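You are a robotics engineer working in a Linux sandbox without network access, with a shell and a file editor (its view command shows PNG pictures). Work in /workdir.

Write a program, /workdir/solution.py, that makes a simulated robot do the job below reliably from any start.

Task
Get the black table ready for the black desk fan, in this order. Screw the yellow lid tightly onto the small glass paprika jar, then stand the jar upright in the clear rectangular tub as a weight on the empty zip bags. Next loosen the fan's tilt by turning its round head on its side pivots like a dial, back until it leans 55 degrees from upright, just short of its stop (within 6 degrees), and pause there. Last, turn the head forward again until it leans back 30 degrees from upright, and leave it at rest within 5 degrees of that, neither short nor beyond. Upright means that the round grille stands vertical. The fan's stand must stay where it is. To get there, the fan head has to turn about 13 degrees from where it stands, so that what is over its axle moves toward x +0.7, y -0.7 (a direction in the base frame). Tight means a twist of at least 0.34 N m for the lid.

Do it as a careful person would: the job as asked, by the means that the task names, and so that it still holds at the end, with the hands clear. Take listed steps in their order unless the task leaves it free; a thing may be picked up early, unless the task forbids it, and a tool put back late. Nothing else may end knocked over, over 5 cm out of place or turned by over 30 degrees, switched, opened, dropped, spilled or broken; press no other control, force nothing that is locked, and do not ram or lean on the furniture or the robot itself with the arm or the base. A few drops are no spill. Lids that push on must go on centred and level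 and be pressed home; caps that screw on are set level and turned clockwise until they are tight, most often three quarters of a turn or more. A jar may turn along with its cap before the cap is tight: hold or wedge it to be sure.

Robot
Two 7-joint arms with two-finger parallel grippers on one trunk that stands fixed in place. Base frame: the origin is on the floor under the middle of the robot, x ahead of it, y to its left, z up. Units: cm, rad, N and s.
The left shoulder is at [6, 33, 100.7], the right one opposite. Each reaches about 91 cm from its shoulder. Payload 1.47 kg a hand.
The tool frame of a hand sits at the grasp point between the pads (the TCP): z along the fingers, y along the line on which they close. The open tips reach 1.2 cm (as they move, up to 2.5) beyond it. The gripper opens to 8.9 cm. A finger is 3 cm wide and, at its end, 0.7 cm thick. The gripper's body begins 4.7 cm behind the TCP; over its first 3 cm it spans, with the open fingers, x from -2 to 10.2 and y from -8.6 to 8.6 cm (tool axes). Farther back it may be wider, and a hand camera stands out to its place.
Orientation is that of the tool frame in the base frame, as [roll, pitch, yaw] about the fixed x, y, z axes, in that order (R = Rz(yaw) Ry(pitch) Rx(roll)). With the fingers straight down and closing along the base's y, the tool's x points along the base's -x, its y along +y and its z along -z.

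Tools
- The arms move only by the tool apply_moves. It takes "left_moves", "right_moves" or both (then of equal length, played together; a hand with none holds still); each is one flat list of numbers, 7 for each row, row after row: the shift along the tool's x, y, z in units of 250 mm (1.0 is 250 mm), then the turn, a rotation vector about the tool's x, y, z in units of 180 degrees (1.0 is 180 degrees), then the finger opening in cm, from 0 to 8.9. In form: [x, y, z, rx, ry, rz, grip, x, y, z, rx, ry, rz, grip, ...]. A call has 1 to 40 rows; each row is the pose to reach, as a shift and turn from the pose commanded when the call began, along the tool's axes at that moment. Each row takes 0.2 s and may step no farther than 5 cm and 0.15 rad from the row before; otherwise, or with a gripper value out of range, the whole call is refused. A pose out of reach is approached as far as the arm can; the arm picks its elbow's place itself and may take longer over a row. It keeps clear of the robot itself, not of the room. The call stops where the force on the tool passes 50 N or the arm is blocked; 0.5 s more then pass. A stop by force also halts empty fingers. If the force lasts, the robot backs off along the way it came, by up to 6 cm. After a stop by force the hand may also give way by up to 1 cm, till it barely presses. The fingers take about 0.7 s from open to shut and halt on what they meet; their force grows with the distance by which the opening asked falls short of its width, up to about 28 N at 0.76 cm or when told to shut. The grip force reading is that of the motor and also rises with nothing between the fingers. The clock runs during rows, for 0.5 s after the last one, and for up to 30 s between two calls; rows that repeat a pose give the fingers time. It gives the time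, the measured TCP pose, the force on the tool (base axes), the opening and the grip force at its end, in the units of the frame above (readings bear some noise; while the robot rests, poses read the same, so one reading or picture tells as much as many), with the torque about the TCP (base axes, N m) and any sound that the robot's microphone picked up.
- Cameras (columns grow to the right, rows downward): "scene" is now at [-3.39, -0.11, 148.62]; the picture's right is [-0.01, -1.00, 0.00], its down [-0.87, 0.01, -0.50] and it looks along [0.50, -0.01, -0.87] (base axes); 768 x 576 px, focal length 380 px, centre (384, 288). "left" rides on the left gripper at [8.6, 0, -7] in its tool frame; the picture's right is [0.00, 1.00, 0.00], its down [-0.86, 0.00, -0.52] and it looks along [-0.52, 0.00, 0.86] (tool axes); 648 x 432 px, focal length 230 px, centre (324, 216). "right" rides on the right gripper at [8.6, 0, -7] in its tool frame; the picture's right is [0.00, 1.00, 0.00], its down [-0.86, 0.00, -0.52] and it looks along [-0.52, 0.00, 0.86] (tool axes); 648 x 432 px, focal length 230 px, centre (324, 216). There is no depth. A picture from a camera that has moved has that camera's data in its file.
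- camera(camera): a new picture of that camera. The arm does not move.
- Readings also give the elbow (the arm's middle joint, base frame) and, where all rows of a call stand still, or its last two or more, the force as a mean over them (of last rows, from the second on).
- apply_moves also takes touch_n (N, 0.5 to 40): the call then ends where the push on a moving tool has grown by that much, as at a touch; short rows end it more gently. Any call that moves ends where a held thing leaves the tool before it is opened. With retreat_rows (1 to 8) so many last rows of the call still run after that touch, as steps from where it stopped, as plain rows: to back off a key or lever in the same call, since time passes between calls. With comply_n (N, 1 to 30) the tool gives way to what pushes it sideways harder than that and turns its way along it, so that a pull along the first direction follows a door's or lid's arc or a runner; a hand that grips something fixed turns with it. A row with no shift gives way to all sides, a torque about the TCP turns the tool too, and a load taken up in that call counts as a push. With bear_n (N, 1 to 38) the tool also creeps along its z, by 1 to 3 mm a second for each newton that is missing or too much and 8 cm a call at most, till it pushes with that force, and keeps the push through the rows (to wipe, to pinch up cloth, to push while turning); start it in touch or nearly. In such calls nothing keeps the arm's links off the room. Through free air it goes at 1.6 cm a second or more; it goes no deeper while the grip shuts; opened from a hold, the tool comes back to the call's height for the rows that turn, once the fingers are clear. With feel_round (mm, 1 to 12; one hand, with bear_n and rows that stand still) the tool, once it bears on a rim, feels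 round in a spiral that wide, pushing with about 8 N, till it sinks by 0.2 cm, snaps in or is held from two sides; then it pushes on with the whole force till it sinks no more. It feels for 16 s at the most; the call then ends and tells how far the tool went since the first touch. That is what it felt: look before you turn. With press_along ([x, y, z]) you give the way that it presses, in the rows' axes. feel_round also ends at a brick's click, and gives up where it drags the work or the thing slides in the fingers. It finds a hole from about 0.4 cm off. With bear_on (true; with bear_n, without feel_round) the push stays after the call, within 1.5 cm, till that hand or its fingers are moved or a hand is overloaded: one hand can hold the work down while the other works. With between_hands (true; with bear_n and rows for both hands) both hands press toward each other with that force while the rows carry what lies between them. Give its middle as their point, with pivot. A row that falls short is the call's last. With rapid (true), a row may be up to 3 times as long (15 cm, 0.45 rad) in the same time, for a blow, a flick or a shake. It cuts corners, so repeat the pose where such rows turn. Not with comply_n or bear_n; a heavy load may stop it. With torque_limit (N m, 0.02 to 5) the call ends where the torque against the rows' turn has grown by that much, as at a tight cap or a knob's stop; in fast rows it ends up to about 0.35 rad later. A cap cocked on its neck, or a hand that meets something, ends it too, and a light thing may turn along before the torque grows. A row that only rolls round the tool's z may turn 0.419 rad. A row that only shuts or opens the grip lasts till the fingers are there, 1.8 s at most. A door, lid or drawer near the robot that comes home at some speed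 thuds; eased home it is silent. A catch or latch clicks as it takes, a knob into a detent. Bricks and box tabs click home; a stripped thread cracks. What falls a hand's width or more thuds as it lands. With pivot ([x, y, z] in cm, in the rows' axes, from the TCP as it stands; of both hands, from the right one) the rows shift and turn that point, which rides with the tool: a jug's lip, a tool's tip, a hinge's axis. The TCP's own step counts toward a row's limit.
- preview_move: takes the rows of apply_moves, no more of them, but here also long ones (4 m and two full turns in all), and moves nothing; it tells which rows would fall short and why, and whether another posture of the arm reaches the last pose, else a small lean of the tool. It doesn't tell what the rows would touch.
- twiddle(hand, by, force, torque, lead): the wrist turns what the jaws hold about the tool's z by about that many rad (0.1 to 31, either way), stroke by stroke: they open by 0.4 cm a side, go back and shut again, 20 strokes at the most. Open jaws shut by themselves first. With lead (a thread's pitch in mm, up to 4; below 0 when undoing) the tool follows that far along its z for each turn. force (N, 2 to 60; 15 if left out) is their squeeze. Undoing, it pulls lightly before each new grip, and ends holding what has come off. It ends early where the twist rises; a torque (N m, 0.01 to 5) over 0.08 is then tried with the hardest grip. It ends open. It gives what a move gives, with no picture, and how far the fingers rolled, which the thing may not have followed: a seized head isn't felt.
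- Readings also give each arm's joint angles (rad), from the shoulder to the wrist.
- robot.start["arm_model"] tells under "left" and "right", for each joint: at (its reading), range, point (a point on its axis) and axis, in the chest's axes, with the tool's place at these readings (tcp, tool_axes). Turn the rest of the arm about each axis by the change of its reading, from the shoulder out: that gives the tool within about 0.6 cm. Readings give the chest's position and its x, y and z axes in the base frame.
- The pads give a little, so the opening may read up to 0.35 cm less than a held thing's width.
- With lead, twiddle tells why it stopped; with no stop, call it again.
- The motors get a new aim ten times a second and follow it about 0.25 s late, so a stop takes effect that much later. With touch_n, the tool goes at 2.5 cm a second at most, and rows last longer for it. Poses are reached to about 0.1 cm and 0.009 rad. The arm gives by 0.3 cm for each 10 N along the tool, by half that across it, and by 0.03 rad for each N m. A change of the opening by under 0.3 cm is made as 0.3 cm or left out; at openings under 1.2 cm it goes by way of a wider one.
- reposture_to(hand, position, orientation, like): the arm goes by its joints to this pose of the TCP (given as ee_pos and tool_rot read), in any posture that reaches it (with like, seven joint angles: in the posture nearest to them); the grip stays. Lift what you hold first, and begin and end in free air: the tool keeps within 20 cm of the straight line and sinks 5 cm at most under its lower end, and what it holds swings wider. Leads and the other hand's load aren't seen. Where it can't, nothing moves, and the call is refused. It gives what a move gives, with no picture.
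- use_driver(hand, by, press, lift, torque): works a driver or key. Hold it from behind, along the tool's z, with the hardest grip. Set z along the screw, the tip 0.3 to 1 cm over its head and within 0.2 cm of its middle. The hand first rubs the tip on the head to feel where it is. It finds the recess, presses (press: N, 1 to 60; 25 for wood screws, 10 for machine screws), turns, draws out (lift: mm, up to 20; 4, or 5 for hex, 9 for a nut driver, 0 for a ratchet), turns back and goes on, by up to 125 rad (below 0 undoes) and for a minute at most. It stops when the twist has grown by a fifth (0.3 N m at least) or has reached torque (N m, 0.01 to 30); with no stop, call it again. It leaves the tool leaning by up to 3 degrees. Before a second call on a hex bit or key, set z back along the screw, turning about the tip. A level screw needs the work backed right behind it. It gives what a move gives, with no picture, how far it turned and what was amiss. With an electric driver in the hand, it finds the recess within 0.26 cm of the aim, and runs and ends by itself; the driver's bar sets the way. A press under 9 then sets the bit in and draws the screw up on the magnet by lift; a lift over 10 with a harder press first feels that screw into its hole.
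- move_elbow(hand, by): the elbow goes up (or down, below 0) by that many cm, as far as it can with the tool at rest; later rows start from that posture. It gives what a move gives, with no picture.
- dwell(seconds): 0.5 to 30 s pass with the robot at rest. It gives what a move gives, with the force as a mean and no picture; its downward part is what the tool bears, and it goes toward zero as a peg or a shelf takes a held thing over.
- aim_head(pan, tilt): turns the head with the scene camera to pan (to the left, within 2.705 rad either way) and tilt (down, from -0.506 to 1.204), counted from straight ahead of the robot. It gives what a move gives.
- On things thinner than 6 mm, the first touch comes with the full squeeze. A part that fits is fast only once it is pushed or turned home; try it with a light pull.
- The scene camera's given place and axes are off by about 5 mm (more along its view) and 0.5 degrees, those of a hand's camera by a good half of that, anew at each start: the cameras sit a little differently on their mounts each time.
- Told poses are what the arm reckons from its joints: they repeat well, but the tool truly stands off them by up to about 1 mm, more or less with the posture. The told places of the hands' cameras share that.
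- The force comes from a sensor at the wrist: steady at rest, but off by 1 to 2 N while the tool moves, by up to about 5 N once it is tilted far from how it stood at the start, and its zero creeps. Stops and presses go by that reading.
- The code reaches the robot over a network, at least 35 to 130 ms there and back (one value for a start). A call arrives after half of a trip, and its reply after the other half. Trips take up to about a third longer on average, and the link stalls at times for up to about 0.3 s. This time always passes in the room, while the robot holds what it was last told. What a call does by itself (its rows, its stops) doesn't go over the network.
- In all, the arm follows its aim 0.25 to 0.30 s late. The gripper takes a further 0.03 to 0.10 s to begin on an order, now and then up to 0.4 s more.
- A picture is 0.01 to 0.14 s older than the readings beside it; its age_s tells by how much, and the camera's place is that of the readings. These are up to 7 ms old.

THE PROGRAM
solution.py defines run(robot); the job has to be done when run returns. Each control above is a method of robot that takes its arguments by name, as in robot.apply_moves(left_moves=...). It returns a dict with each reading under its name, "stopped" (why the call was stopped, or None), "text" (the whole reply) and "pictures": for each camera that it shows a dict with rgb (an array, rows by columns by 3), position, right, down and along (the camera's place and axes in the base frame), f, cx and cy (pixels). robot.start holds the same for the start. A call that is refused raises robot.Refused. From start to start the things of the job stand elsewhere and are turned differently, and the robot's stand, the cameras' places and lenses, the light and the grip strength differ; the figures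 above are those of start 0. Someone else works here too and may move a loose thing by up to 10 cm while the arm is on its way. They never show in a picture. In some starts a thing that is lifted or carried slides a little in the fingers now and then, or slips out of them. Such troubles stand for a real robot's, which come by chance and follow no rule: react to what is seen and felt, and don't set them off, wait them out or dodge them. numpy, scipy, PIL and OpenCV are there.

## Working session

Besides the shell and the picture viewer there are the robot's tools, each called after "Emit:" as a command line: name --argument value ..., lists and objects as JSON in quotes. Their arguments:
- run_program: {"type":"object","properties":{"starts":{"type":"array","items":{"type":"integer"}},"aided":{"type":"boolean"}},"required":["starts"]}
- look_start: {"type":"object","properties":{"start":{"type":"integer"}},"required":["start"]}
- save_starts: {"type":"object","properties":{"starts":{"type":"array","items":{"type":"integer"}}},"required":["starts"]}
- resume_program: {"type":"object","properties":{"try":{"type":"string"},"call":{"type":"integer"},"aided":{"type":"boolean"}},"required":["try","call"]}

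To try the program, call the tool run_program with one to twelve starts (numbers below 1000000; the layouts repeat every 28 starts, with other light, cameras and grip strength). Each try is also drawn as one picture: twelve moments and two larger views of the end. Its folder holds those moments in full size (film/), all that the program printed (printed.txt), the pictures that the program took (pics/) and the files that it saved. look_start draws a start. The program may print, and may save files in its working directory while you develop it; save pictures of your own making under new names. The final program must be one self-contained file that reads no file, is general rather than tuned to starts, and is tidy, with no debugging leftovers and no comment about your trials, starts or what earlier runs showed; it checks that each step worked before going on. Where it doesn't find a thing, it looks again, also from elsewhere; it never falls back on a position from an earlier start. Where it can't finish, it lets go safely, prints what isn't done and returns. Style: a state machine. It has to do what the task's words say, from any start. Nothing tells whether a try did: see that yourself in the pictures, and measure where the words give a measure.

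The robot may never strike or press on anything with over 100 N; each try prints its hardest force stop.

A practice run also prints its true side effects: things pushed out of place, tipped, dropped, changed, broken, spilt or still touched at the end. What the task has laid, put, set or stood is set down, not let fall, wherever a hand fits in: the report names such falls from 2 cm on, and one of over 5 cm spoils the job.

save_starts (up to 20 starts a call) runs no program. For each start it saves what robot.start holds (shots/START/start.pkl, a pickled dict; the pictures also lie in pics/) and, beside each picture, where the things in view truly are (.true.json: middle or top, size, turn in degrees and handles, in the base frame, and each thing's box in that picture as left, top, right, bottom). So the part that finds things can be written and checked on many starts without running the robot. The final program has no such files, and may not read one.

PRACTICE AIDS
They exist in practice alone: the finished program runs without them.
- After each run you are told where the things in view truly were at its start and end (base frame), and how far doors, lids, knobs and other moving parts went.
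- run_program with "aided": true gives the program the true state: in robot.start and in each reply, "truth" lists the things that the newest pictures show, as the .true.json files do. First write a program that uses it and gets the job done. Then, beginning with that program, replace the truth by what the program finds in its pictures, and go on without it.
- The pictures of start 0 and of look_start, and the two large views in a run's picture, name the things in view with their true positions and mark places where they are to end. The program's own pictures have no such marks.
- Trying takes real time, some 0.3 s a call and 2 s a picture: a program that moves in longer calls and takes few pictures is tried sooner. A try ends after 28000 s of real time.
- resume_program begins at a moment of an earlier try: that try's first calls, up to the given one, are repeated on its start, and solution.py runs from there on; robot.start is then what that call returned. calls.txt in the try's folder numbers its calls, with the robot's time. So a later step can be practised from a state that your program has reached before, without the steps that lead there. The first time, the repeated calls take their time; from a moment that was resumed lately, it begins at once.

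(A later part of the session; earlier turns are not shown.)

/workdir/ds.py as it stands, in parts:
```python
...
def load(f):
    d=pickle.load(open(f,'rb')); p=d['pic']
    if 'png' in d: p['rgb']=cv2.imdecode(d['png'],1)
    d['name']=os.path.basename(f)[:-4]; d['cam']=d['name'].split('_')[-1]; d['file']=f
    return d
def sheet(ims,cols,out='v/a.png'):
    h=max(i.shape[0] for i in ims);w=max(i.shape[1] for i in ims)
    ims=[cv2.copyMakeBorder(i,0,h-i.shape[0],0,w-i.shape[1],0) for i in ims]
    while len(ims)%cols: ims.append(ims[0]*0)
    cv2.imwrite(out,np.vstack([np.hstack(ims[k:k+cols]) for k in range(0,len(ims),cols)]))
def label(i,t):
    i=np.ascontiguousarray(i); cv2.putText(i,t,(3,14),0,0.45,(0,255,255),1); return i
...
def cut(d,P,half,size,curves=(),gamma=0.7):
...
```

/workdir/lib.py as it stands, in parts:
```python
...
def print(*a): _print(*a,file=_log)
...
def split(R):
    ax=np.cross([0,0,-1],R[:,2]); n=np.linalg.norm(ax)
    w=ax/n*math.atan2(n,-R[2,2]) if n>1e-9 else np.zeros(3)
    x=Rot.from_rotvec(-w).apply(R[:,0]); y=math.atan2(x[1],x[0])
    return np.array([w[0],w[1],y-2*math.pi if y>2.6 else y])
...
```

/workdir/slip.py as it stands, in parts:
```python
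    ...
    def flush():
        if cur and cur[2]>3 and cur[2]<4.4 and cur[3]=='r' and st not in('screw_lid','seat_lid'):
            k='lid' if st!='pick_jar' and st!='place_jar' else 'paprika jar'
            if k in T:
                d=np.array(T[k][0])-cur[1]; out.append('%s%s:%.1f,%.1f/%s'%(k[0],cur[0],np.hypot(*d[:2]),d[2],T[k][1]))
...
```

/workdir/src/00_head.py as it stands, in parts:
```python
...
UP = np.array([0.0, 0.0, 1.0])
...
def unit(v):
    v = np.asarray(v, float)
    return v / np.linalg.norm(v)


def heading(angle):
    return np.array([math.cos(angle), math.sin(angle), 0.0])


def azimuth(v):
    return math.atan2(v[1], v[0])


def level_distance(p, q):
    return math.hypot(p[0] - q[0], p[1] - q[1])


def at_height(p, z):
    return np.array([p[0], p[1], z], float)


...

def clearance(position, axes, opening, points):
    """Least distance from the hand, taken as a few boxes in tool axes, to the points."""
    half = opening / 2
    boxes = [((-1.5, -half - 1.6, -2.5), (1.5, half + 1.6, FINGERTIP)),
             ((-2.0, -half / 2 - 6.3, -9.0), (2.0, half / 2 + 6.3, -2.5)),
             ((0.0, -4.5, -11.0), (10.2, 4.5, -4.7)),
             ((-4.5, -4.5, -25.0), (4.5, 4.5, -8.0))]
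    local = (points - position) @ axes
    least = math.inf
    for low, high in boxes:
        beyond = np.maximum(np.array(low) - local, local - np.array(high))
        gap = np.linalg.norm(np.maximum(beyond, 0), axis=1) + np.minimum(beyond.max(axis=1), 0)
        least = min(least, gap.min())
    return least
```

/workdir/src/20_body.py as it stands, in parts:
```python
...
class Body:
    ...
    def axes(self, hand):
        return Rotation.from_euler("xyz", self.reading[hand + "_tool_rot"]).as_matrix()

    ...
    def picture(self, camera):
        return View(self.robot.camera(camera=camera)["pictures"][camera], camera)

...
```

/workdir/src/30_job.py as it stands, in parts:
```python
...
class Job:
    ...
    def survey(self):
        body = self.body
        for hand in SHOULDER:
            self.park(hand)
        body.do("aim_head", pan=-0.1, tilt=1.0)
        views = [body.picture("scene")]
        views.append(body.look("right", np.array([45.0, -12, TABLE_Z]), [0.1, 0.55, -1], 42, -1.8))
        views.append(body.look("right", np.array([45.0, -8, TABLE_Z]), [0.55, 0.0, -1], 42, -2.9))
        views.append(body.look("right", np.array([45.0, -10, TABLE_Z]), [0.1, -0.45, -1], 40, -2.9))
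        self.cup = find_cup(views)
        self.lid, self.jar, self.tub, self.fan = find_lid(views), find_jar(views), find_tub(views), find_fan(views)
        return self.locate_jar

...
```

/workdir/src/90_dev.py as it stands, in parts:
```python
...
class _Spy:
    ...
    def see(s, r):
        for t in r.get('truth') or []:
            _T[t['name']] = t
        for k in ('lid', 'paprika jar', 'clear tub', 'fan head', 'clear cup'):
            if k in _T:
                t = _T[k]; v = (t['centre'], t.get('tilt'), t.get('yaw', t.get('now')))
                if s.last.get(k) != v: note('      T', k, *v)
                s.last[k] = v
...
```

View /workdir/v/a.png

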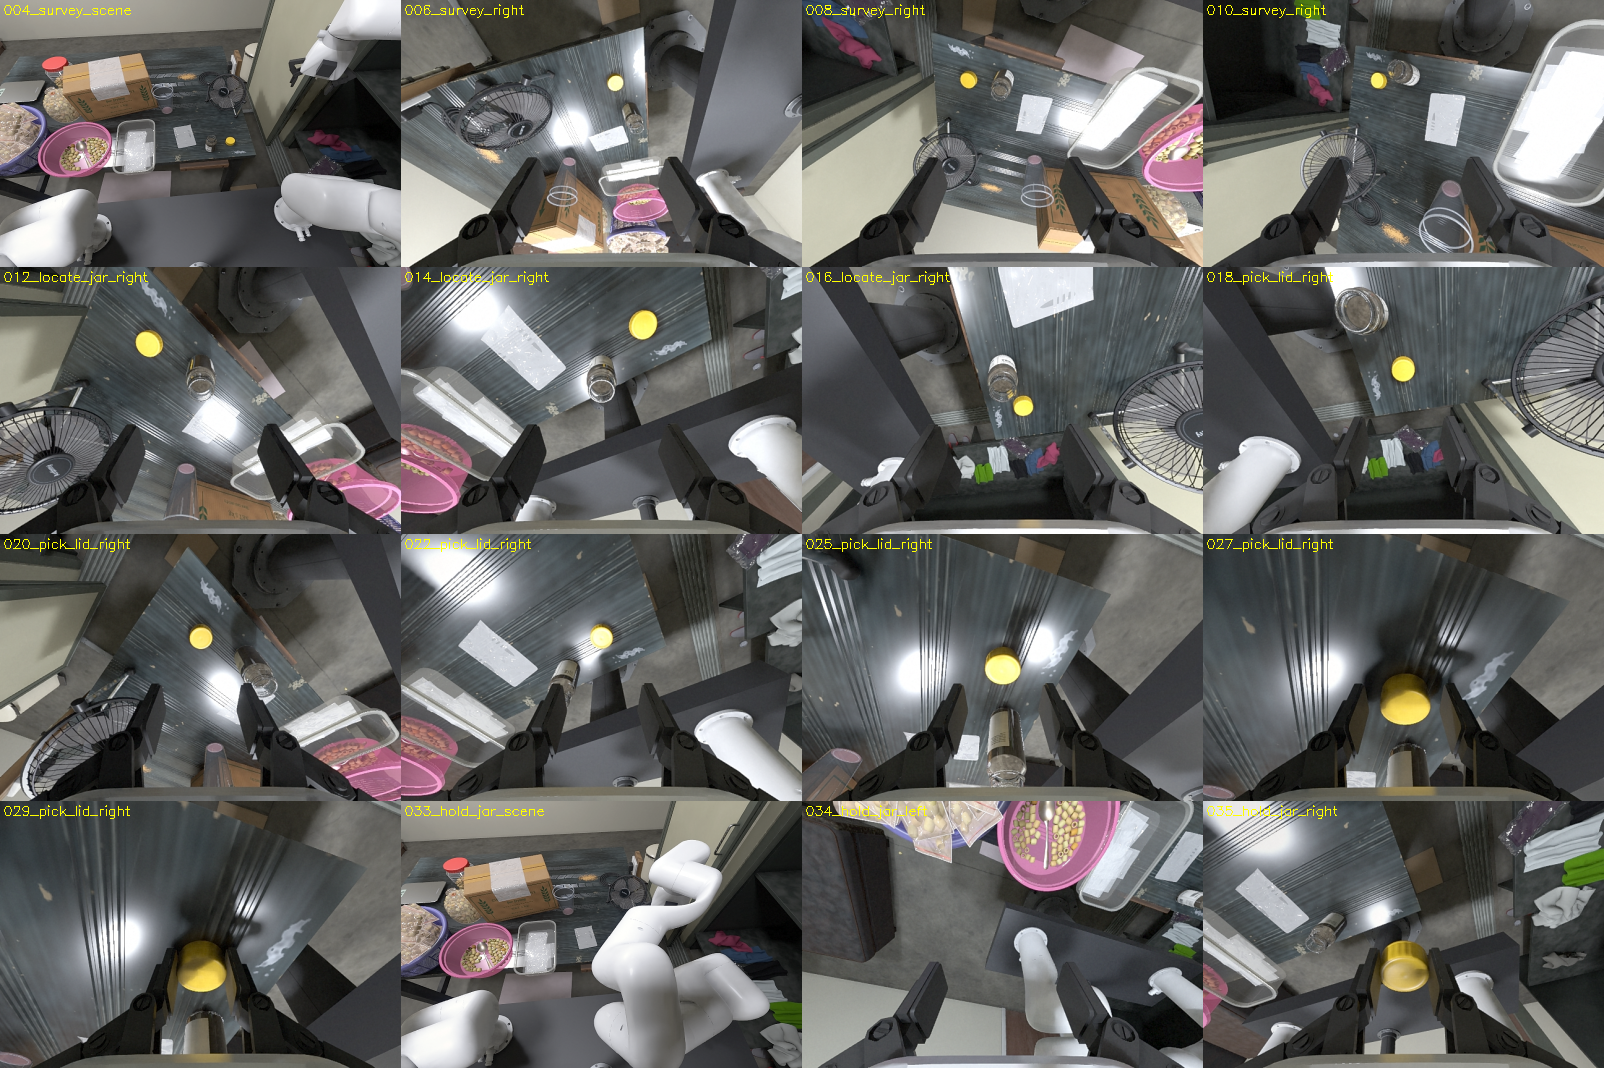

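```bash
cd /workdir; cat > dd.py <<'E'
import ds,glob,numpy as np,re,cv2,math
RUNS=sorted(glob.glob('runs/015_*')+glob.glob('runs/016_*'),key=lambda r:int(r.split('start')[1]))
def pics(run,pat):
    return [ds.load(f) for f in sorted(glob.glob(run+'/*.pkl')) if re.search(pat,f.split('/')[-1])]
def foot(d,n):
    c=d['known'][n]['centre']; return np.array([c[0],c[1],72.0])
E
python - <<'E'
from dd import *
ims=[]
for r in RUNS:
    P=pics(r,'survey_scene|pick_lid')
    for d in [P[0]]+P[1:5]+[P[6]]:
        c=np.array(d['known']['lid']['centre'])
        ims.append(ds.label(ds.cut(d,c,3.6,96,gamma=1),r.split('start')[1]))
ds.sheet(ims,18)
E
```

```text
Traceback (most recent call last):
  File "<stdin>", line 6, in <module>
KeyError: 'lid'
```

View /workdir/v/a.png

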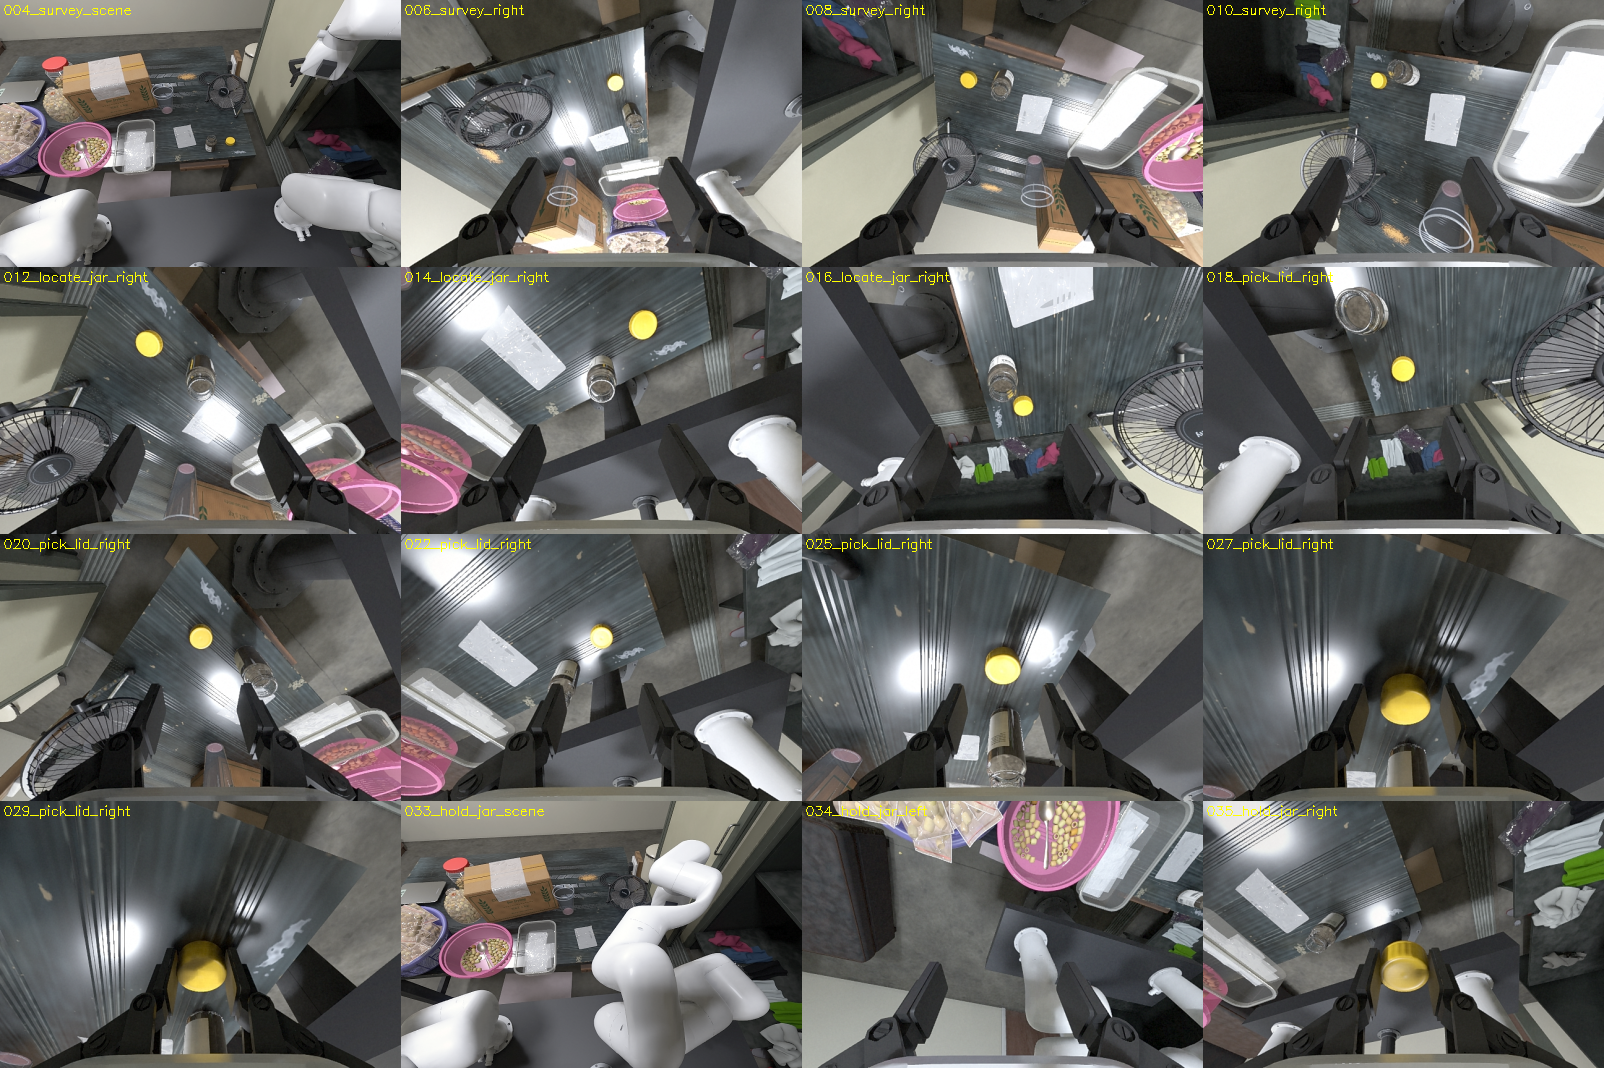

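```bash
cd /workdir; cat > dd.py <<'E'
import ds,glob,numpy as np,re,cv2,math,pickle,functools
RUNS=sorted(glob.glob('runs/015_*')+glob.glob('runs/016_*'),key=lambda r:int(r.split('start')[1]))
@functools.lru_cache(None)
def first(run):
    k={}
    for f in sorted(glob.glob(run+'/*.pkl'))[:8]:
        for n,t in pickle.load(open(f,'rb'))['known'].items(): k.setdefault(n,t)
    return k
def pics(run,pat):
    out=[ds.load(f) for f in sorted(glob.glob(run+'/*.pkl')) if re.search(pat,f.split('/')[-1])]
    for d in out: d['known']={**first(run),**d['known']}
    return out
def foot(d,n):
    c=d['known'][n]['centre']; return np.array([c[0],c[1],72.0])
def num(r): return r.split('start')[1]
E
python - <<'E'
from dd import *
ims=[]
for r in RUNS:
    P=pics(r,'survey_scene|pick_lid')
    for d in [P[0]]+P[1:5]+[P[6]]:
        c=np.array(d['known']['lid']['centre'])
        ims.append(ds.label(ds.cut(d,c,3.6,90,gamma=1),r.split('start')[1]))
ds.sheet(ims,18)
E
```

```text
(no output)
```

View /workdir/v/a.png

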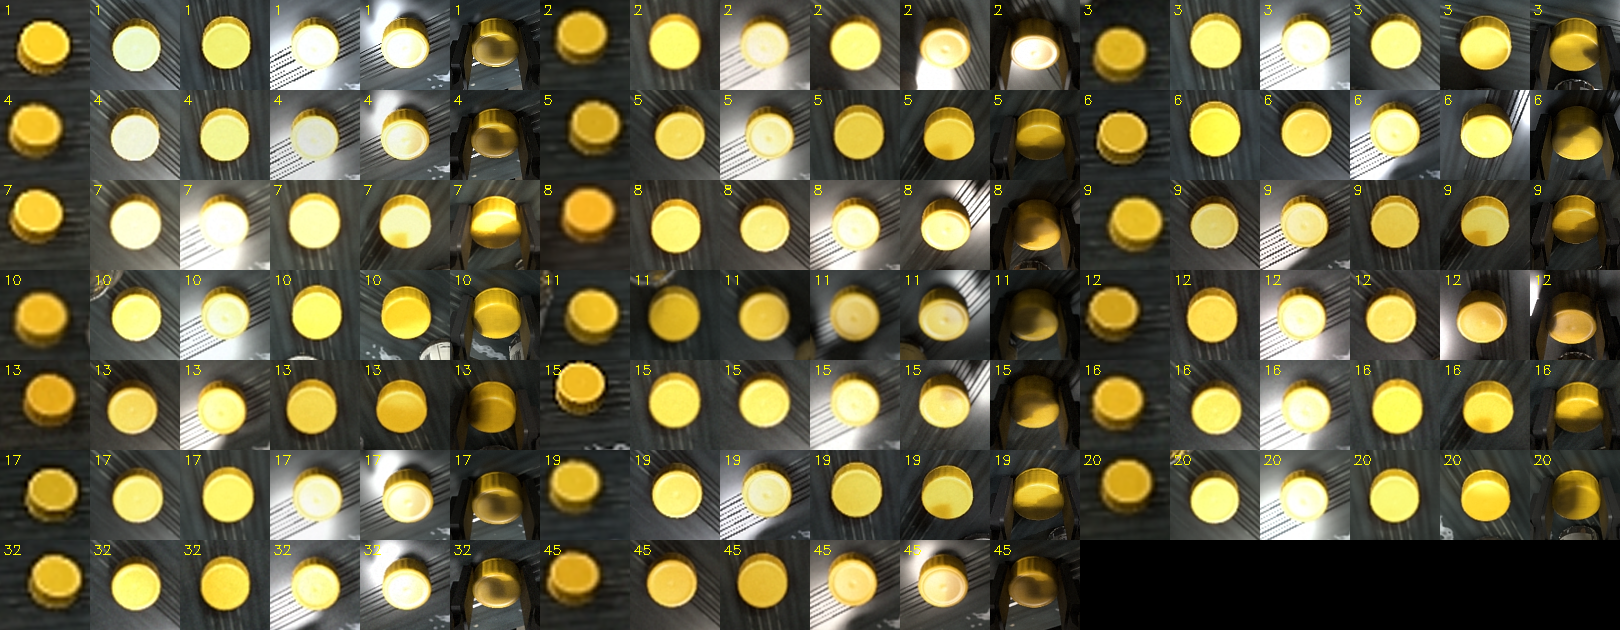

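```bash
cd /workdir; cat > src/10_vis.py <<'E'


# ---------------------------------------------------------------- seeing

class View:
    """A picture with its camera; shift corrects the camera's told place, in its own axes."""

    def __init__(self, picture, camera, shift=(0, 0, 0)):
        self.camera = camera
        self.rgb = np.asarray(picture["rgb"], np.float32)
        self.axes = np.column_stack([picture["right"], picture["down"], picture["along"]])
        self.eye = np.asarray(picture["position"], float) + self.axes @ shift
        self.focal, self.centre = float(picture["f"]), np.array([picture["cx"], picture["cy"]], float) - 0.5
        self.fields = {}

    def project(self, points):
        local = (points - self.eye) @ self.axes
        return self.centre + self.focal * local[..., :2] / np.maximum(local[..., 2:], 0.1)

    @staticmethod
    def sample(layer, pixels):
        flat = pixels.reshape(-1, 2).astype(np.float32)
        padded = np.resize(flat, (-(-len(flat) // 512) if len(flat) > 512 else 1, min(len(flat), 512), 2))
        values = cv2.remap(layer, padded, None, cv2.INTER_LINEAR)
        return values.reshape(-1, *layer.shape[2:])[:len(flat)].reshape(*pixels.shape[:-1], *layer.shape[2:])

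    def edges(self, blur):
        """Direction of the edges as a doubled angle, so that clutter sums to nothing."""
        if blur not in self.fields:
            if blur:
                self.fields[blur] = cv2.GaussianBlur(self.edges(0), (0, 0), blur)
            else:
                tone = cv2.GaussianBlur(np.sqrt(self.rgb + 8), (0, 0), 0.7)
                gx, gy = cv2.Scharr(tone, -1, 1, 0) / 32, cv2.Scharr(tone, -1, 0, 1) / 32
                xx, yy, xy = (gx * gx).mean(axis=2), (gy * gy).mean(axis=2), (gx * gy).mean(axis=2)
                power = xx + yy
                self.fields[0] = np.dstack([yy - xx, -2 * xy]) / (np.sqrt(power * (power + KNEE ** 2)) + 1e-4)[..., None]
        return self.fields[blur]

    def support(self, points, tangents, blur):
        """How well the picture's edges run along the tangents at the points, from -1 to 1."""
        pixels = self.project(points)
        way = self.project(points + 0.05 * tangents) - pixels
        dx, dy = way[..., 0], way[..., 1]
        field = self.sample(self.edges(blur), pixels)
        return (field[..., 0] * (dx * dx - dy * dy) + field[..., 1] * 2 * dx * dy) / (dx * dx + dy * dy + 1e-9)
KNEE=0.5
E
cat > vv.py <<'E'
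exec(open('src/00_head.py').read()); exec(open('src/10_vis.py').read())
E
cat > heat.py <<'E'
from dd import *
exec(open('vv.py').read())
from scipy.optimize import minimize
def ringpts(foot,eye,r,h,t):
    u=unit(at_height(eye-foot,0)); v=np.cross(UP,u); t=np.asarray(t)[:,None]
    r=np.asarray(r,float)[...,None,None]; h=np.asarray(h,float)[...,None,None]
    p=foot+UP*h+r*(np.cos(t)*u+np.sin(t)*v); return p, np.broadcast_to(-np.sin(t)*u+np.cos(t)*v,p.shape)
def calib(run):
    P=pics(run,'pick_lid')[:3]; V=[View(d['pic'],'right') for d in P]; f=foot(P[0],'lid')
    def sc(x,b):
        s=0
        for v in V:
            p,t=ringpts(f+[x[0],x[1],0]-v.axes@[x[2],x[3],0],v.eye,1.92,1.8,np.linspace(0,6.28,48,endpoint=False)); s+=v.support(p,t,b).mean()
        return -s/3
    x=np.zeros(4)
    for b in (3,1.5,0.8): 
        o=minimize(sc,x,args=(b,),method='Nelder-Mead',options=dict(initial_simplex=x+np.vstack([np.zeros(4),np.eye(4)*0.1*b]),xatol=0.003,fatol=1e-4)); x=o.x
    return x,-o.fun
if __name__=='__main__':
    C={}
    for r in RUNS+[]:
        x,s=calib(r); print(num(r),np.round(x,2),round(s,2)); C[r]=np.array([x[2],x[3],0])
    pickle.dump(C,open('calib.pkl','wb'))
E
python heat.py
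```

```text
1 [ 0.06  0.11 -0.05  0.07] 0.67
2 [ 0.    0.06 -0.03  0.18] 0.79
3 [ 0.    0.02 -0.08  0.27] 0.77
4 [-0.02  0.02  0.01 -0.01] 0.69
5 [-0.02  0.03 -0.37  0.16] 0.79
6 [-0.03  0.04 -0.08  0.42] 0.83
7 [-0.02  0.07 -0.01  0.24] 0.75
8 [ 0.03 -0.05 -0.05 -0.07] 0.76
9 [ 0.03  0.01 -0.01  0.22] 0.73
10 [ 0.06  0.05 -0.12  0.09] 0.76
11 [-0.01 -0.02  0.01  0.08] 0.88
12 [ 0.05 -0.01  0.25 -0.06] 0.79
13 [-0.02  0.02  0.2  -0.2 ] 0.83
15 [ 0.   -0.03 -0.01  0.35] 0.83
16 [ 0.06  0.01 -0.17 -0.18] 0.8
17 [ 0.04  0.02 -0.24 -0.04] 0.79
19 [ 0.01  0.02 -0.18  0.33] 0.81
20 [ 0.03  0.06  0.03 -0.15] 0.74
32 [-0.03  0.01 -0.09  0.07] 0.81
45 [ 0.02 -0.04  0.17  0.34] 0.83
```

```bash
cd /workdir; cat > heat2.py <<'E'
from heat import *
import matplotlib; matplotlib.use('Agg'); import matplotlib.pyplot as plt
C=pickle.load(open('calib.pkl','rb'))
def lathe_heat(name,pat,rs,hs,axs):
    Rr,Hh=np.meshgrid(rs,hs); A=[0,0,0];n=0
    for r in RUNS:
        for d in pics(r,pat):
            v=View(d['pic'],'right',C[r]); f=foot(d,name)
            for k,t in enumerate((np.linspace(-1.0,1.0,14),np.pi+np.linspace(-1.0,1.0,14))):
                p,tg=ringpts(f,v.eye,Rr,Hh,t); A[k]=A[k]+v.support(p,tg,0.6).mean(-1)
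            dd=level_distance(f,v.eye); a=math.acos(min(rs.mean()/dd,1))
            p,tg=ringpts(f,v.eye,Rr,Hh,[-a,a]); A[2]=A[2]+v.support(p,UP+0*p,0.6).mean(-1); n+=1
    for a,ax,t in zip(A,axs,('near','far','wall')):
        m=ax.imshow(a/n,origin='lower',extent=[rs[0],rs[-1],hs[0],hs[-1]],aspect='auto',cmap='turbo'); ax.set_title(name[:8]+' '+pat[:9]+' '+t,fontsize=9); plt.colorbar(m,ax=ax)
fig,ax=plt.subplots(2,6,figsize=(18,10)); ax=ax.ravel()
lathe_heat('paprika jar','locate_jar',np.arange(0.8,2.8,0.04),np.arange(-1,11.5,0.08),ax[:3])
lathe_heat('paprika jar','survey_right',np.arange(0.8,2.8,0.04),np.arange(-1,11.5,0.08),ax[3:6])
lathe_heat('clear cup','survey_right',np.arange(1.5,5.2,0.06),np.arange(-1,16.5,0.1),ax[6:9])
lathe_heat('lid','survey_right',np.arange(1.2,2.6,0.03),np.arange(-1,3,0.04),ax[9:])
plt.tight_layout(); plt.savefig('v/a.png',dpi=85)
E
python heat2.py
```

```text
Traceback (most recent call last):
  File "/workdir/heat2.py", line 2, in <module>
    import matplotlib; matplotlib.use('Agg'); import matplotlib.pyplot as plt
    ^^^^^^^^^^^^^^^^^
ModuleNotFoundError: No module named 'matplotlib'
```

View /workdir/v/a.png

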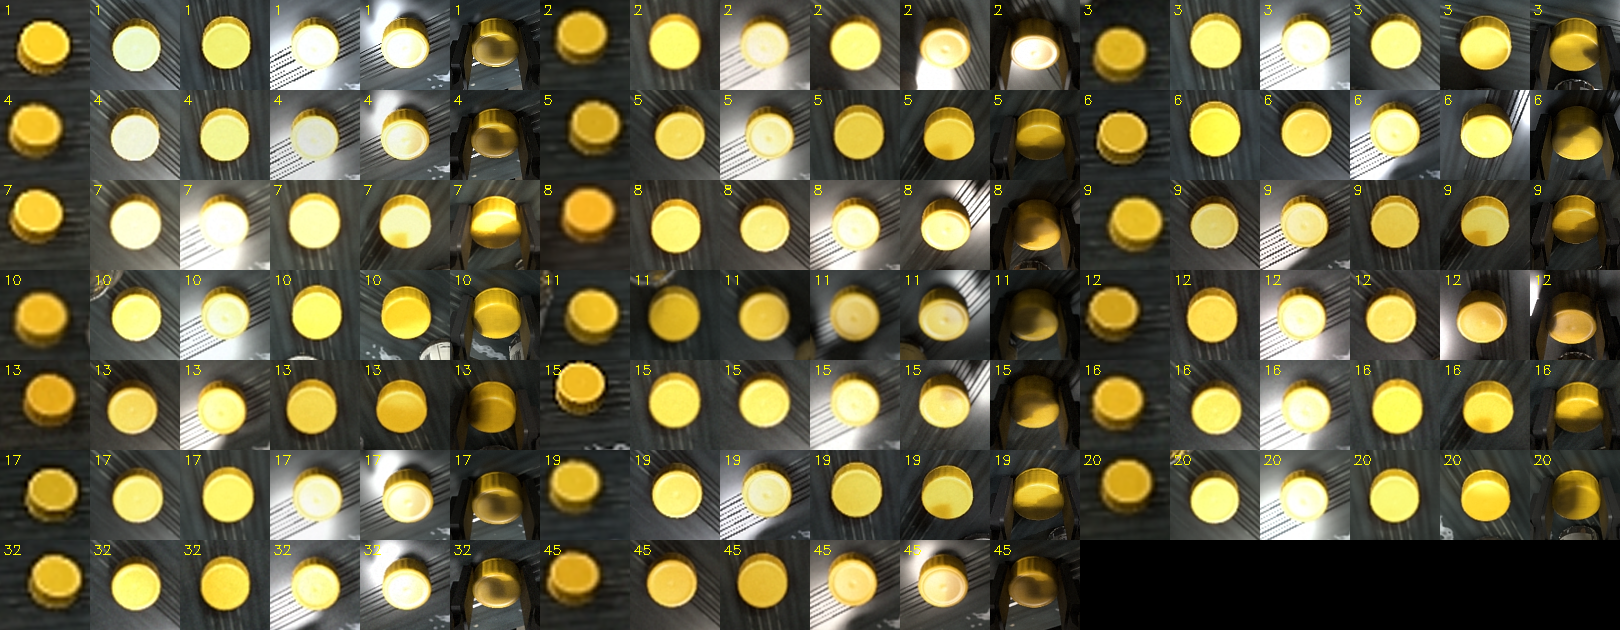

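```bash
cd /workdir; cat >> dd.py <<'E'
def heatimg(a,xs,ys,title,w=260,h=400,xt=0.5,yt=1):
    im=cv2.applyColorMap(cv2.resize(np.clip(a/a.max()*255,0,255).astype(np.uint8)[::-1],(w,h),interpolation=cv2.INTER_LINEAR),cv2.COLORMAP_TURBO)
    for x in np.arange(np.ceil(xs[0]/xt)*xt,xs[-1],xt):
        u=int((x-xs[0])/(xs[-1]-xs[0])*w); cv2.line(im,(u,h-6),(u,h),(255,255,255)); cv2.putText(im,'%g'%x,(u-8,h-8),0,0.35,(255,255,255))
    for y in np.arange(np.ceil(ys[0]/yt)*yt,ys[-1],yt):
        u=int(h-(y-ys[0])/(ys[-1]-ys[0])*h); cv2.line(im,(0,u),(6,u),(255,255,255)); cv2.putText(im,'%g'%y,(8,u+4),0,0.35,(255,255,255))
    cv2.putText(im,title+' %.2f'%a.max(),(25,12),0,0.42,(255,255,255)); return cv2.copyMakeBorder(im,2,2,2,2,0)
E
cat > heat2.py <<'E'
from heat import *
C=pickle.load(open('calib.pkl','rb')); ims=[]
def lathe_heat(name,pat,rs,hs):
    Rr,Hh=np.meshgrid(rs,hs); A=[0,0,0];n=0
    for r in RUNS:
        for d in pics(r,pat):
            v=View(d['pic'],'right',C[r]); f=foot(d,name)
            for k,t in enumerate((np.linspace(-1.0,1.0,14),np.pi+np.linspace(-1.0,1.0,14))):
                p,tg=ringpts(f,v.eye,Rr,Hh,t); A[k]=A[k]+v.support(p,tg,0.6).mean(-1)
            dd=level_distance(f,v.eye); a=math.acos(min(rs.mean()/dd,1))
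            p,tg=ringpts(f,v.eye,Rr,Hh,[-a,a]); A[2]=A[2]+v.support(p,UP+0*p,0.6).mean(-1); n+=1
    for a,t in zip(A,('near','far','wall')): ims.append(heatimg(a/n,rs,hs,name[:8]+' '+pat[:6]+' '+t))
lathe_heat('paprika jar','locate_jar',np.arange(0.8,2.8,0.04),np.arange(-1,11.5,0.08))
lathe_heat('paprika jar','survey_right',np.arange(0.8,2.8,0.04),np.arange(-1,11.5,0.08))
lathe_heat('clear cup','survey_right',np.arange(1.5,5.2,0.06),np.arange(-1,16.5,0.1))
lathe_heat('lid','survey_right',np.arange(1.2,2.6,0.03),np.arange(-1,3,0.04))
ds.sheet(ims,6)
E
python heat2.py && echo ok
```

```text
ok
```

View /workdir/v/a.png

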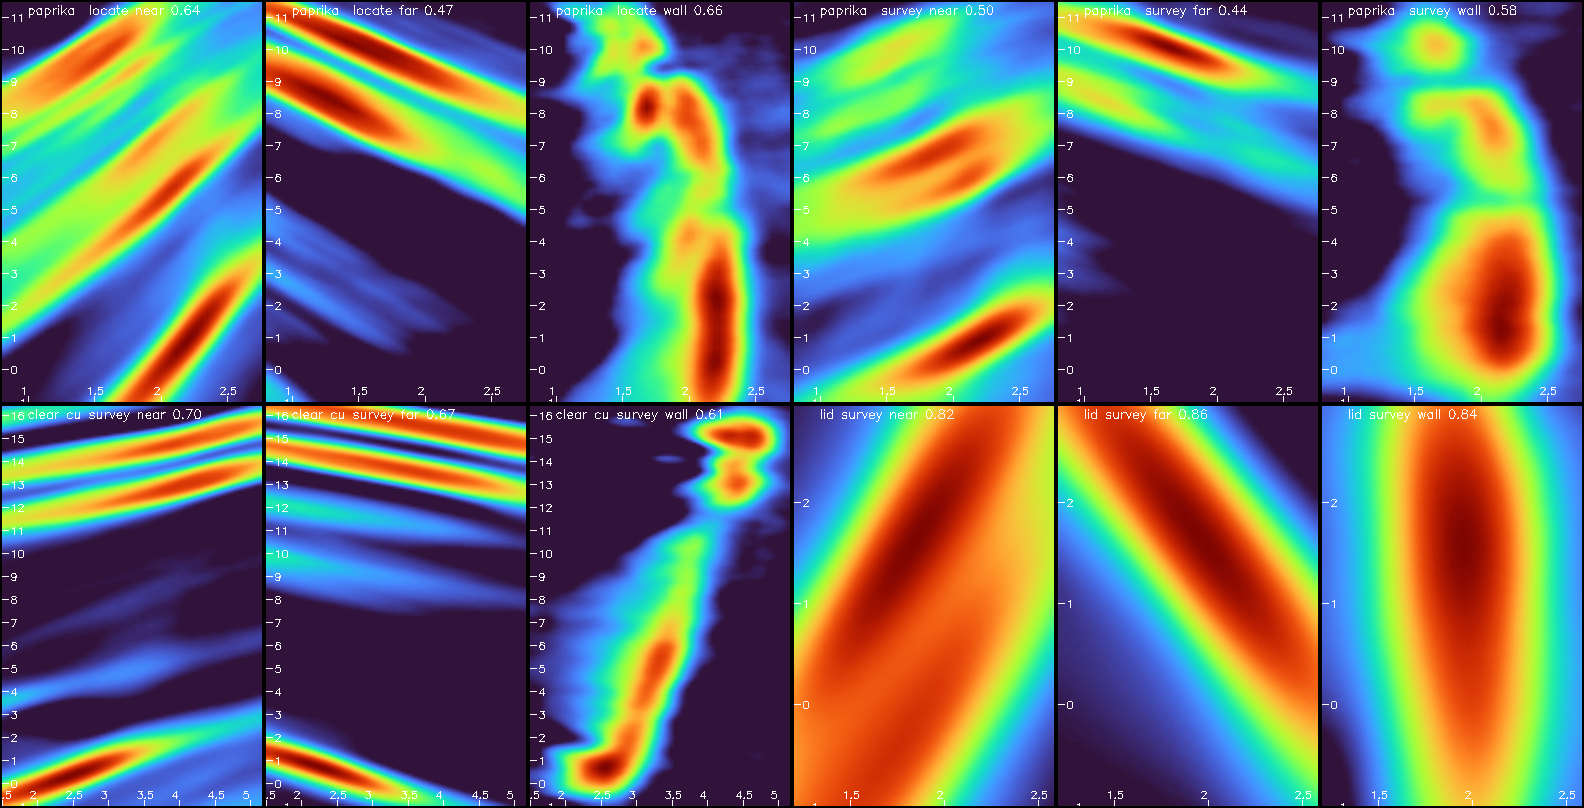

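```bash
cd /workdir; cat >> src/10_vis.py <<'E'


@dataclass
class Round:
    """An upright round thing, by the contours that it shows."""
    arcs: list   # radius, height, first and last angle from the side that faces the eye
    wall: list   # radius and height along its side

    def contours(self, feet, eye):
        toward = (eye - feet) * [1, 1, 0]
        distance = np.linalg.norm(toward, axis=-1, keepdims=True) + 1e-6
        near = (toward / distance)[..., None, :]
        aside = np.cross(UP, near)
        points, tangents = [], []
        for radius, height, first, last in self.arcs:
            t = np.linspace(first, last, round((last - first) * 4))[:, None]
            points.append(UP * height + radius * (np.cos(t) * near + np.sin(t) * aside))
            tangents.append(np.cos(t) * aside - np.sin(t) * near)
        radius, height = np.array(self.wall).T[..., None]
        cosine = np.minimum(radius / distance[..., None], 1)
        for side in (-1, 1):
            outward = cosine * near + side * np.sqrt(1 - cosine ** 2) * aside
            points.append(UP * height + radius * outward)
            tangents.append(UP + outward * (radius[-1] - radius[0]) / (height[-1] - height[0]))
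        return feet[..., None, :] + np.concatenate(points, axis=-2), np.concatenate(tangents, axis=-2)

    def match(self, view, feet, blur):
        return view.support(*self.contours(feet, view.eye), blur).mean(axis=-1)


LID = Round([(1.93, 1.75, -3.0, 3.0), (1.9, 0.0, -1.0, 1.0)], [(1.97, 0.7), (1.97, 1.3)])
JAR = Round([(1.65, 10.0, -3.0, 3.0), (2.15, 0.8, -1.2, 1.2), (2.12, 5.9, -1.2, 1.2), (1.85, 6.9, -1.0, 1.0), (1.3, 8.4, 2.2, 4.1)],
            [(2.2, h) for h in np.arange(0.8, 7.6, 0.6)])
CUP = Round([(4.3, 15.0, -3.0, 3.0), (4.2, 13.0, -3.0, 3.0), (2.45, 0.55, -3.0, 3.0)], [(2.75 + 0.11 * h, h) for h in range(1, 11)])
E
cat > s1.py <<'E'
from heat import *
import sys,time
from scipy.ndimage import maximum_filter
C=pickle.load(open('calib.pkl','rb'))
for a in sys.argv[2:]: exec(a)
name,shape={'jar':('paprika jar',JAR),'lid':('lid',LID),'cup':('clear cup',CUP)}[sys.argv[1]]
step=0.4
xs,ys=np.arange(26,76,step),np.arange(-38,26,step); G=np.stack([*np.meshgrid(xs,ys),np.full((len(ys),len(xs)),72.)],-1).astype(np.float32)
for r in RUNS:
    P=pics(r,'survey')[:4]; f=foot(P[0],name); t0=time.time()
    M=[maximum_filter(shape.match(View(d['pic'],d['cam']),G,0.8),5 if d['cam']=='scene' else 3) for d in P]
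    S=np.mean(M,0); dist=np.linalg.norm(G-f,axis=-1); k=np.unravel_index(S.argmax(),S.shape); k2=np.unravel_index(np.where(dist>2.5,S,-1).argmax(),S.shape)
    print(num(r),'err',np.round(G[k]-f,1)[:2],'true %.2f false %.2f'%(S[dist<1].max(),S[k2]),np.round(G[k2][:2]),[round(float(m[dist<0.5].max()),2) for m in M],'%.1fs'%(time.time()-t0))
E
python s1.py jar > /tmp/a & python s1.py cup > /tmp/b; wait; cat /tmp/a /tmp/b
```

```text
1 err [-0.3 -0.1] true 0.39 false 0.21 [ 58. -30.] [0.39, 0.36, 0.43, 0.37] 1.7s
2 err [-0.3 -0.2] true 0.32 false 0.20 [ 40. -13.] [0.26, 0.48, 0.28, 0.27] 1.4s
3 err [-0.7 -0.1] true 0.35 false 0.17 [66. 10.] [0.32, 0.45, 0.34, 0.33] 1.3s
4 err [-0.4  0.3] true 0.39 false 0.19 [61.  4.] [0.33, 0.44, 0.47, 0.34] 1.4s
5 err [-0.2 -0. ] true 0.39 false 0.19 [ 39. -18.] [0.37, 0.4, 0.43, 0.39] 1.4s
6 err [-0.8 -0.4] true 0.43 false 0.19 [62.  8.] [0.38, 0.41, 0.44, 0.5] 1.4s
7 err [0.3 0.3] true 0.42 false 0.20 [59.  4.] [0.44, 0.54, 0.22, 0.5] 1.5s
8 err [ 0.1 -0.2] true 0.44 false 0.17 [63. 13.] [0.37, 0.4, 0.43, 0.54] 1.3s
9 err [-0.2 -0.1] true 0.39 false 0.18 [58.  4.] [0.32, 0.43, 0.38, 0.45] 1.4s
10 err [-0.2 -0.3] true 0.39 false 0.18 [62.  8.] [0.27, 0.51, 0.41, 0.37] 1.4s
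11 err [-0.3 -0.5] true 0.37 false 0.19 [ 40. -23.] [0.34, 0.37, 0.35, 0.4] 1.5s
12 err [-0.2  0.1] true 0.42 false 0.18 [62.  8.] [0.42, 0.4, 0.46, 0.4] 1.6s
13 err [-0.1 -0.3] true 0.37 false 0.20 [62.  8.] [0.27, 0.41, 0.35, 0.42] 1.3s
15 err [ 0.1 -0.4] true 0.32 false 0.17 [ 39. -13.] [0.27, 0.36, 0.26, 0.38] 1.3s
16 err [0. 0.] true 0.41 false 0.17 [62. 13.] [0.46, 0.36, 0.41, 0.42] 1.4s
17 err [-0.1  0.3] true 0.38 false 0.18 [ 39. -18.] [0.27, 0.49, 0.44, 0.3] 1.3s
19 err [ 0.  -0.1] true 0.41 false 0.18 [67.  9.] [0.39, 0.34, 0.42, 0.49] 1.4s
20 err [-0.1 -0.2] true 0.43 false 0.21 [ 34. -13.] [0.36, 0.45, 0.5, 0.41] 1.4s
32 err [-0.4 -0.1] true 0.38 false 0.19 [ 40. -24.] [0.35, 0.38, 0.29, 0.49] 1.3s
45 err [-0.1 -0.1] true 0.34 false 0.18 [68. 13.] [0.3, 0.29, 0.33, 0.44] 1.4s
1 err [-0.1 -0.4] true 0.59 false 0.16 [ 35. -24.] [0.64, 0.55, 0.69, 0.48] 1.7s
2 err [-0.7  0. ] true 0.54 false 0.20 [ 40. -13.] [0.64, 0.73, 0.7, 0.07] 1.4s
3 err [-0.3  0.2] true 0.57 false 0.21 [60. 10.] [0.49, 0.71, 0.68, 0.41] 1.4s
4 err [-0.7 -0. ] true 0.54 false 0.16 [ 40. -23.] [0.57, 0.56, 0.47, 0.61] 1.6s
5 err [-0.3  0.2] true 0.58 false 0.17 [64.  6.] [0.55, 0.7, 0.68, 0.43] 1.5s
6 err [-0.7 -0.2] true 0.60 false 0.18 [ 39. -18.] [0.55, 0.64, 0.59, 0.62] 1.6s
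7 err [-0.1  0.4] true 0.59 false 0.22 [59.  6.] [0.62, 0.57, 0.66, 0.5] 1.4s
8 err [-0.3 -0.4] true 0.46 false 0.18 [ 40. -13.] [0.51, 0.63, 0.51, 0.17] 1.4s
9 err [-0.5 -0.8] true 0.64 false 0.19 [56.  2.] [0.63, 0.62, 0.63, 0.68] 1.5s
10 err [-0.3 -0.2] true 0.59 false 0.21 [60. 10.] [0.55, 0.7, 0.71, 0.41] 1.5s
11 err [-0.7 -0.4] true 0.57 false 0.18 [ 40. -24.] [0.56, 0.56, 0.47, 0.7] 1.6s
12 err [0.1 0.2] true 0.58 false 0.19 [64. 11.] [0.58, 0.68, 0.7, 0.36] 1.6s
13 err [ 0.1 -0.2] true 0.56 false 0.21 [65.  9.] [0.53, 0.61, 0.57, 0.53] 1.4s
15 err [ 0.5 -0.4] true 0.41 false 0.20 [65. 14.] [0.35, 0.62, 0.47, 0.16] 1.5s
16 err [-0.3  0. ] true 0.43 false 0.18 [ 40. -13.] [0.51, 0.61, 0.47, 0.14] 1.3s
17 err [-0.3  0.2] true 0.55 false 0.18 [64. 11.] [0.55, 0.7, 0.55, 0.4] 1.4s
19 err [-0.5 -0.2] true 0.51 false 0.17 [70. 10.] [0.46, 0.44, 0.56, 0.56] 1.4s
20 err [-0.1 -0.4] true 0.60 false 0.20 [60. 12.] [0.65, 0.75, 0.71, 0.29] 1.4s
32 err [-0.7 -0.4] true 0.56 false 0.19 [ 40. -23.] [0.56, 0.4, 0.53, 0.75] 1.5s
45 err [-0.3 -0.2] true 0.54 false 0.21 [ 40. -18.] [0.52, 0.47, 0.6, 0.58] 1.3s
```

```bash
cd /workdir; cat > s2.py <<'E'
from heat import *
import sys,time
C=pickle.load(open('calib.pkl','rb'))
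for a in sys.argv[1:]: exec(a)
def grid(c,half,step):
    t=np.arange(-half,half+1e-6,step); return (np.stack([*np.meshgrid(t,t),np.zeros((len(t),len(t)))],-1)+c).astype(np.float32)
def best(V,shape,c,half=1.5):
    G=grid(c,half,0.15); S=np.mean([shape.match(v,G,1.2) for v in V],0); c=G.reshape(-1,3)[S.argmax()]
    G=grid(c,0.2,0.025); S=np.mean([shape.match(v,G,0.7) for v in V],0); return G.reshape(-1,3)[S.argmax()],S.max()
for r in RUNS:
    P=pics(r,'locate_jar'); f=foot(P[0],'paprika jar'); V=[View(d['pic'],'right',C[r]) for d in P]
    c,s=best(V,JAR,f); o='%3s %s %.2f |'%(num(r),np.round(c-f,2)[:2],s)
    for v in V:
        c,s=best([v],JAR,f,3); o+=' %.2f(%.2f)'%(np.linalg.norm(c-f),s)
    o+=' | L'
    for d in pics(r,'hold_jar_left|seat_lid_left')[:3]:
        if r.startswith('runs/016'): break
        f=foot(d,'paprika jar'); v=View(d['pic'],'left'); c,s=best([v],JAR,f,3); u=unit(at_height(f-v.eye,0))
        o+=' %.2f,%.2f(%.2f)'%((c-f)@u,(c-f)@np.cross(UP,u),s)
    print(o)
E
python s2.py; cat > heat3.py <<'E'
from heat import *
C=pickle.load(open('calib.pkl','rb')); ims=[]
hs=np.arange(-1,8,0.08)
for nm,rs in (('long',np.arange(4,9,0.06)),('end',np.arange(10,14.5,0.06))):
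  for sgn in (1,-1):
    A=0;n=0;Rr,Hh=np.meshgrid(rs,hs)
    for r in RUNS:
        for d in pics(r,'survey')[:4]:
            v=View(d['pic'],'right',C[r]*(d['cam']=='right')); f=foot(d,'clear tub'); y=math.radians(d['known']['clear tub']['yaw'])%math.pi-math.pi/2
            a,b=heading(y),heading(y+math.pi/2)
            if nm=='end': a,b=b,a
            t=np.linspace(-1,1,9)[:,None]*(8 if nm=='long' else 3)
            p=f+a*t+sgn*b*Rr[...,None,None]+UP*Hh[...,None,None]; A=A+v.support(p,a+0*p,0.6).mean(-1); n+=1
    ims.append(heatimg(A/n,rs,hs,'tub %s %d'%(nm,sgn),xt=1))
# rim plane picture, and fan
A=0;n=0
X,Y=np.meshgrid(np.arange(-9,9,0.1),np.arange(-14,14,0.1))
for r in RUNS:
    for d in pics(r,'survey')[:4]:
        v=View(d['pic'],'right',C[r]*(d['cam']=='right')); f=foot(d,'clear tub'); y=math.radians(d['known']['clear tub']['yaw'])%math.pi-math.pi/2
        A=A+v.sample(v.rgb,v.project(f+heading(y)*Y[...,None]+heading(y+math.pi/2)*X[...,None]+UP*6.3)); n+=1
ims.append(cv2.resize((A/n*1.4).clip(0,255).astype(np.uint8)[::-1,:,::-1],(260,404)))
ims.append(ims[-1]*0)
rs,ns=np.arange(0.5,10,0.06),np.arange(-8,4,0.06); Rr,Nn=np.meshgrid(rs,ns)
FR=['runs/014_start0','runs/015_start1','runs/015_start7','runs/015_start12']
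def tfan(d):
    t=d['known']['fan head']; return Fan(np.array(t['pivot']),azimuth(t['axis'])-math.pi/2,math.radians(t['now']))
def fanpics(r):
    out=[d for d in pics(r,'fan_views|tilt_')]
    return out
for sel in range(4):
    A=0;B=0;n=0
    for r in FR:
        for d in fanpics(r)[sel::4]:
            v=View(d['pic'],'right',C.get(r,np.zeros(3))*(d['cam']=='right')); F=tfan(d); t=np.linspace(0,6.28,30,endpoint=False)[:,None]
            rad=np.cos(t)*F.axle+np.sin(t)*F.top; p=F.pivot+Rr[...,None,None]*rad+Nn[...,None,None]*F.front
            A=A+v.support(p,np.cross(F.front,rad)+0*p,0.6).mean(-1); B=B+v.support(p,rad+0*p,1.5).mean(-1); n+=1
    ims.append(heatimg(A/n,rs,ns,'fan ring view%d'%sel,xt=1))
    if sel in(0,2): ims.append(heatimg(B/n,rs,ns,'fan radial view%d'%sel,xt=1))
ds.sheet(ims,6)
E
python heat3.py && echo ok
```

```text
okTraceback (most recent call last):
  File "/workdir/s2.py", line 11, in <module>
    P=pics(r,'locate_jar'); f=foot(P[0],'paprika jar'); V=[View(d['pic'],'right',C[r]) for d in P]
                                   ~^^^
IndexError: list index out of range
```

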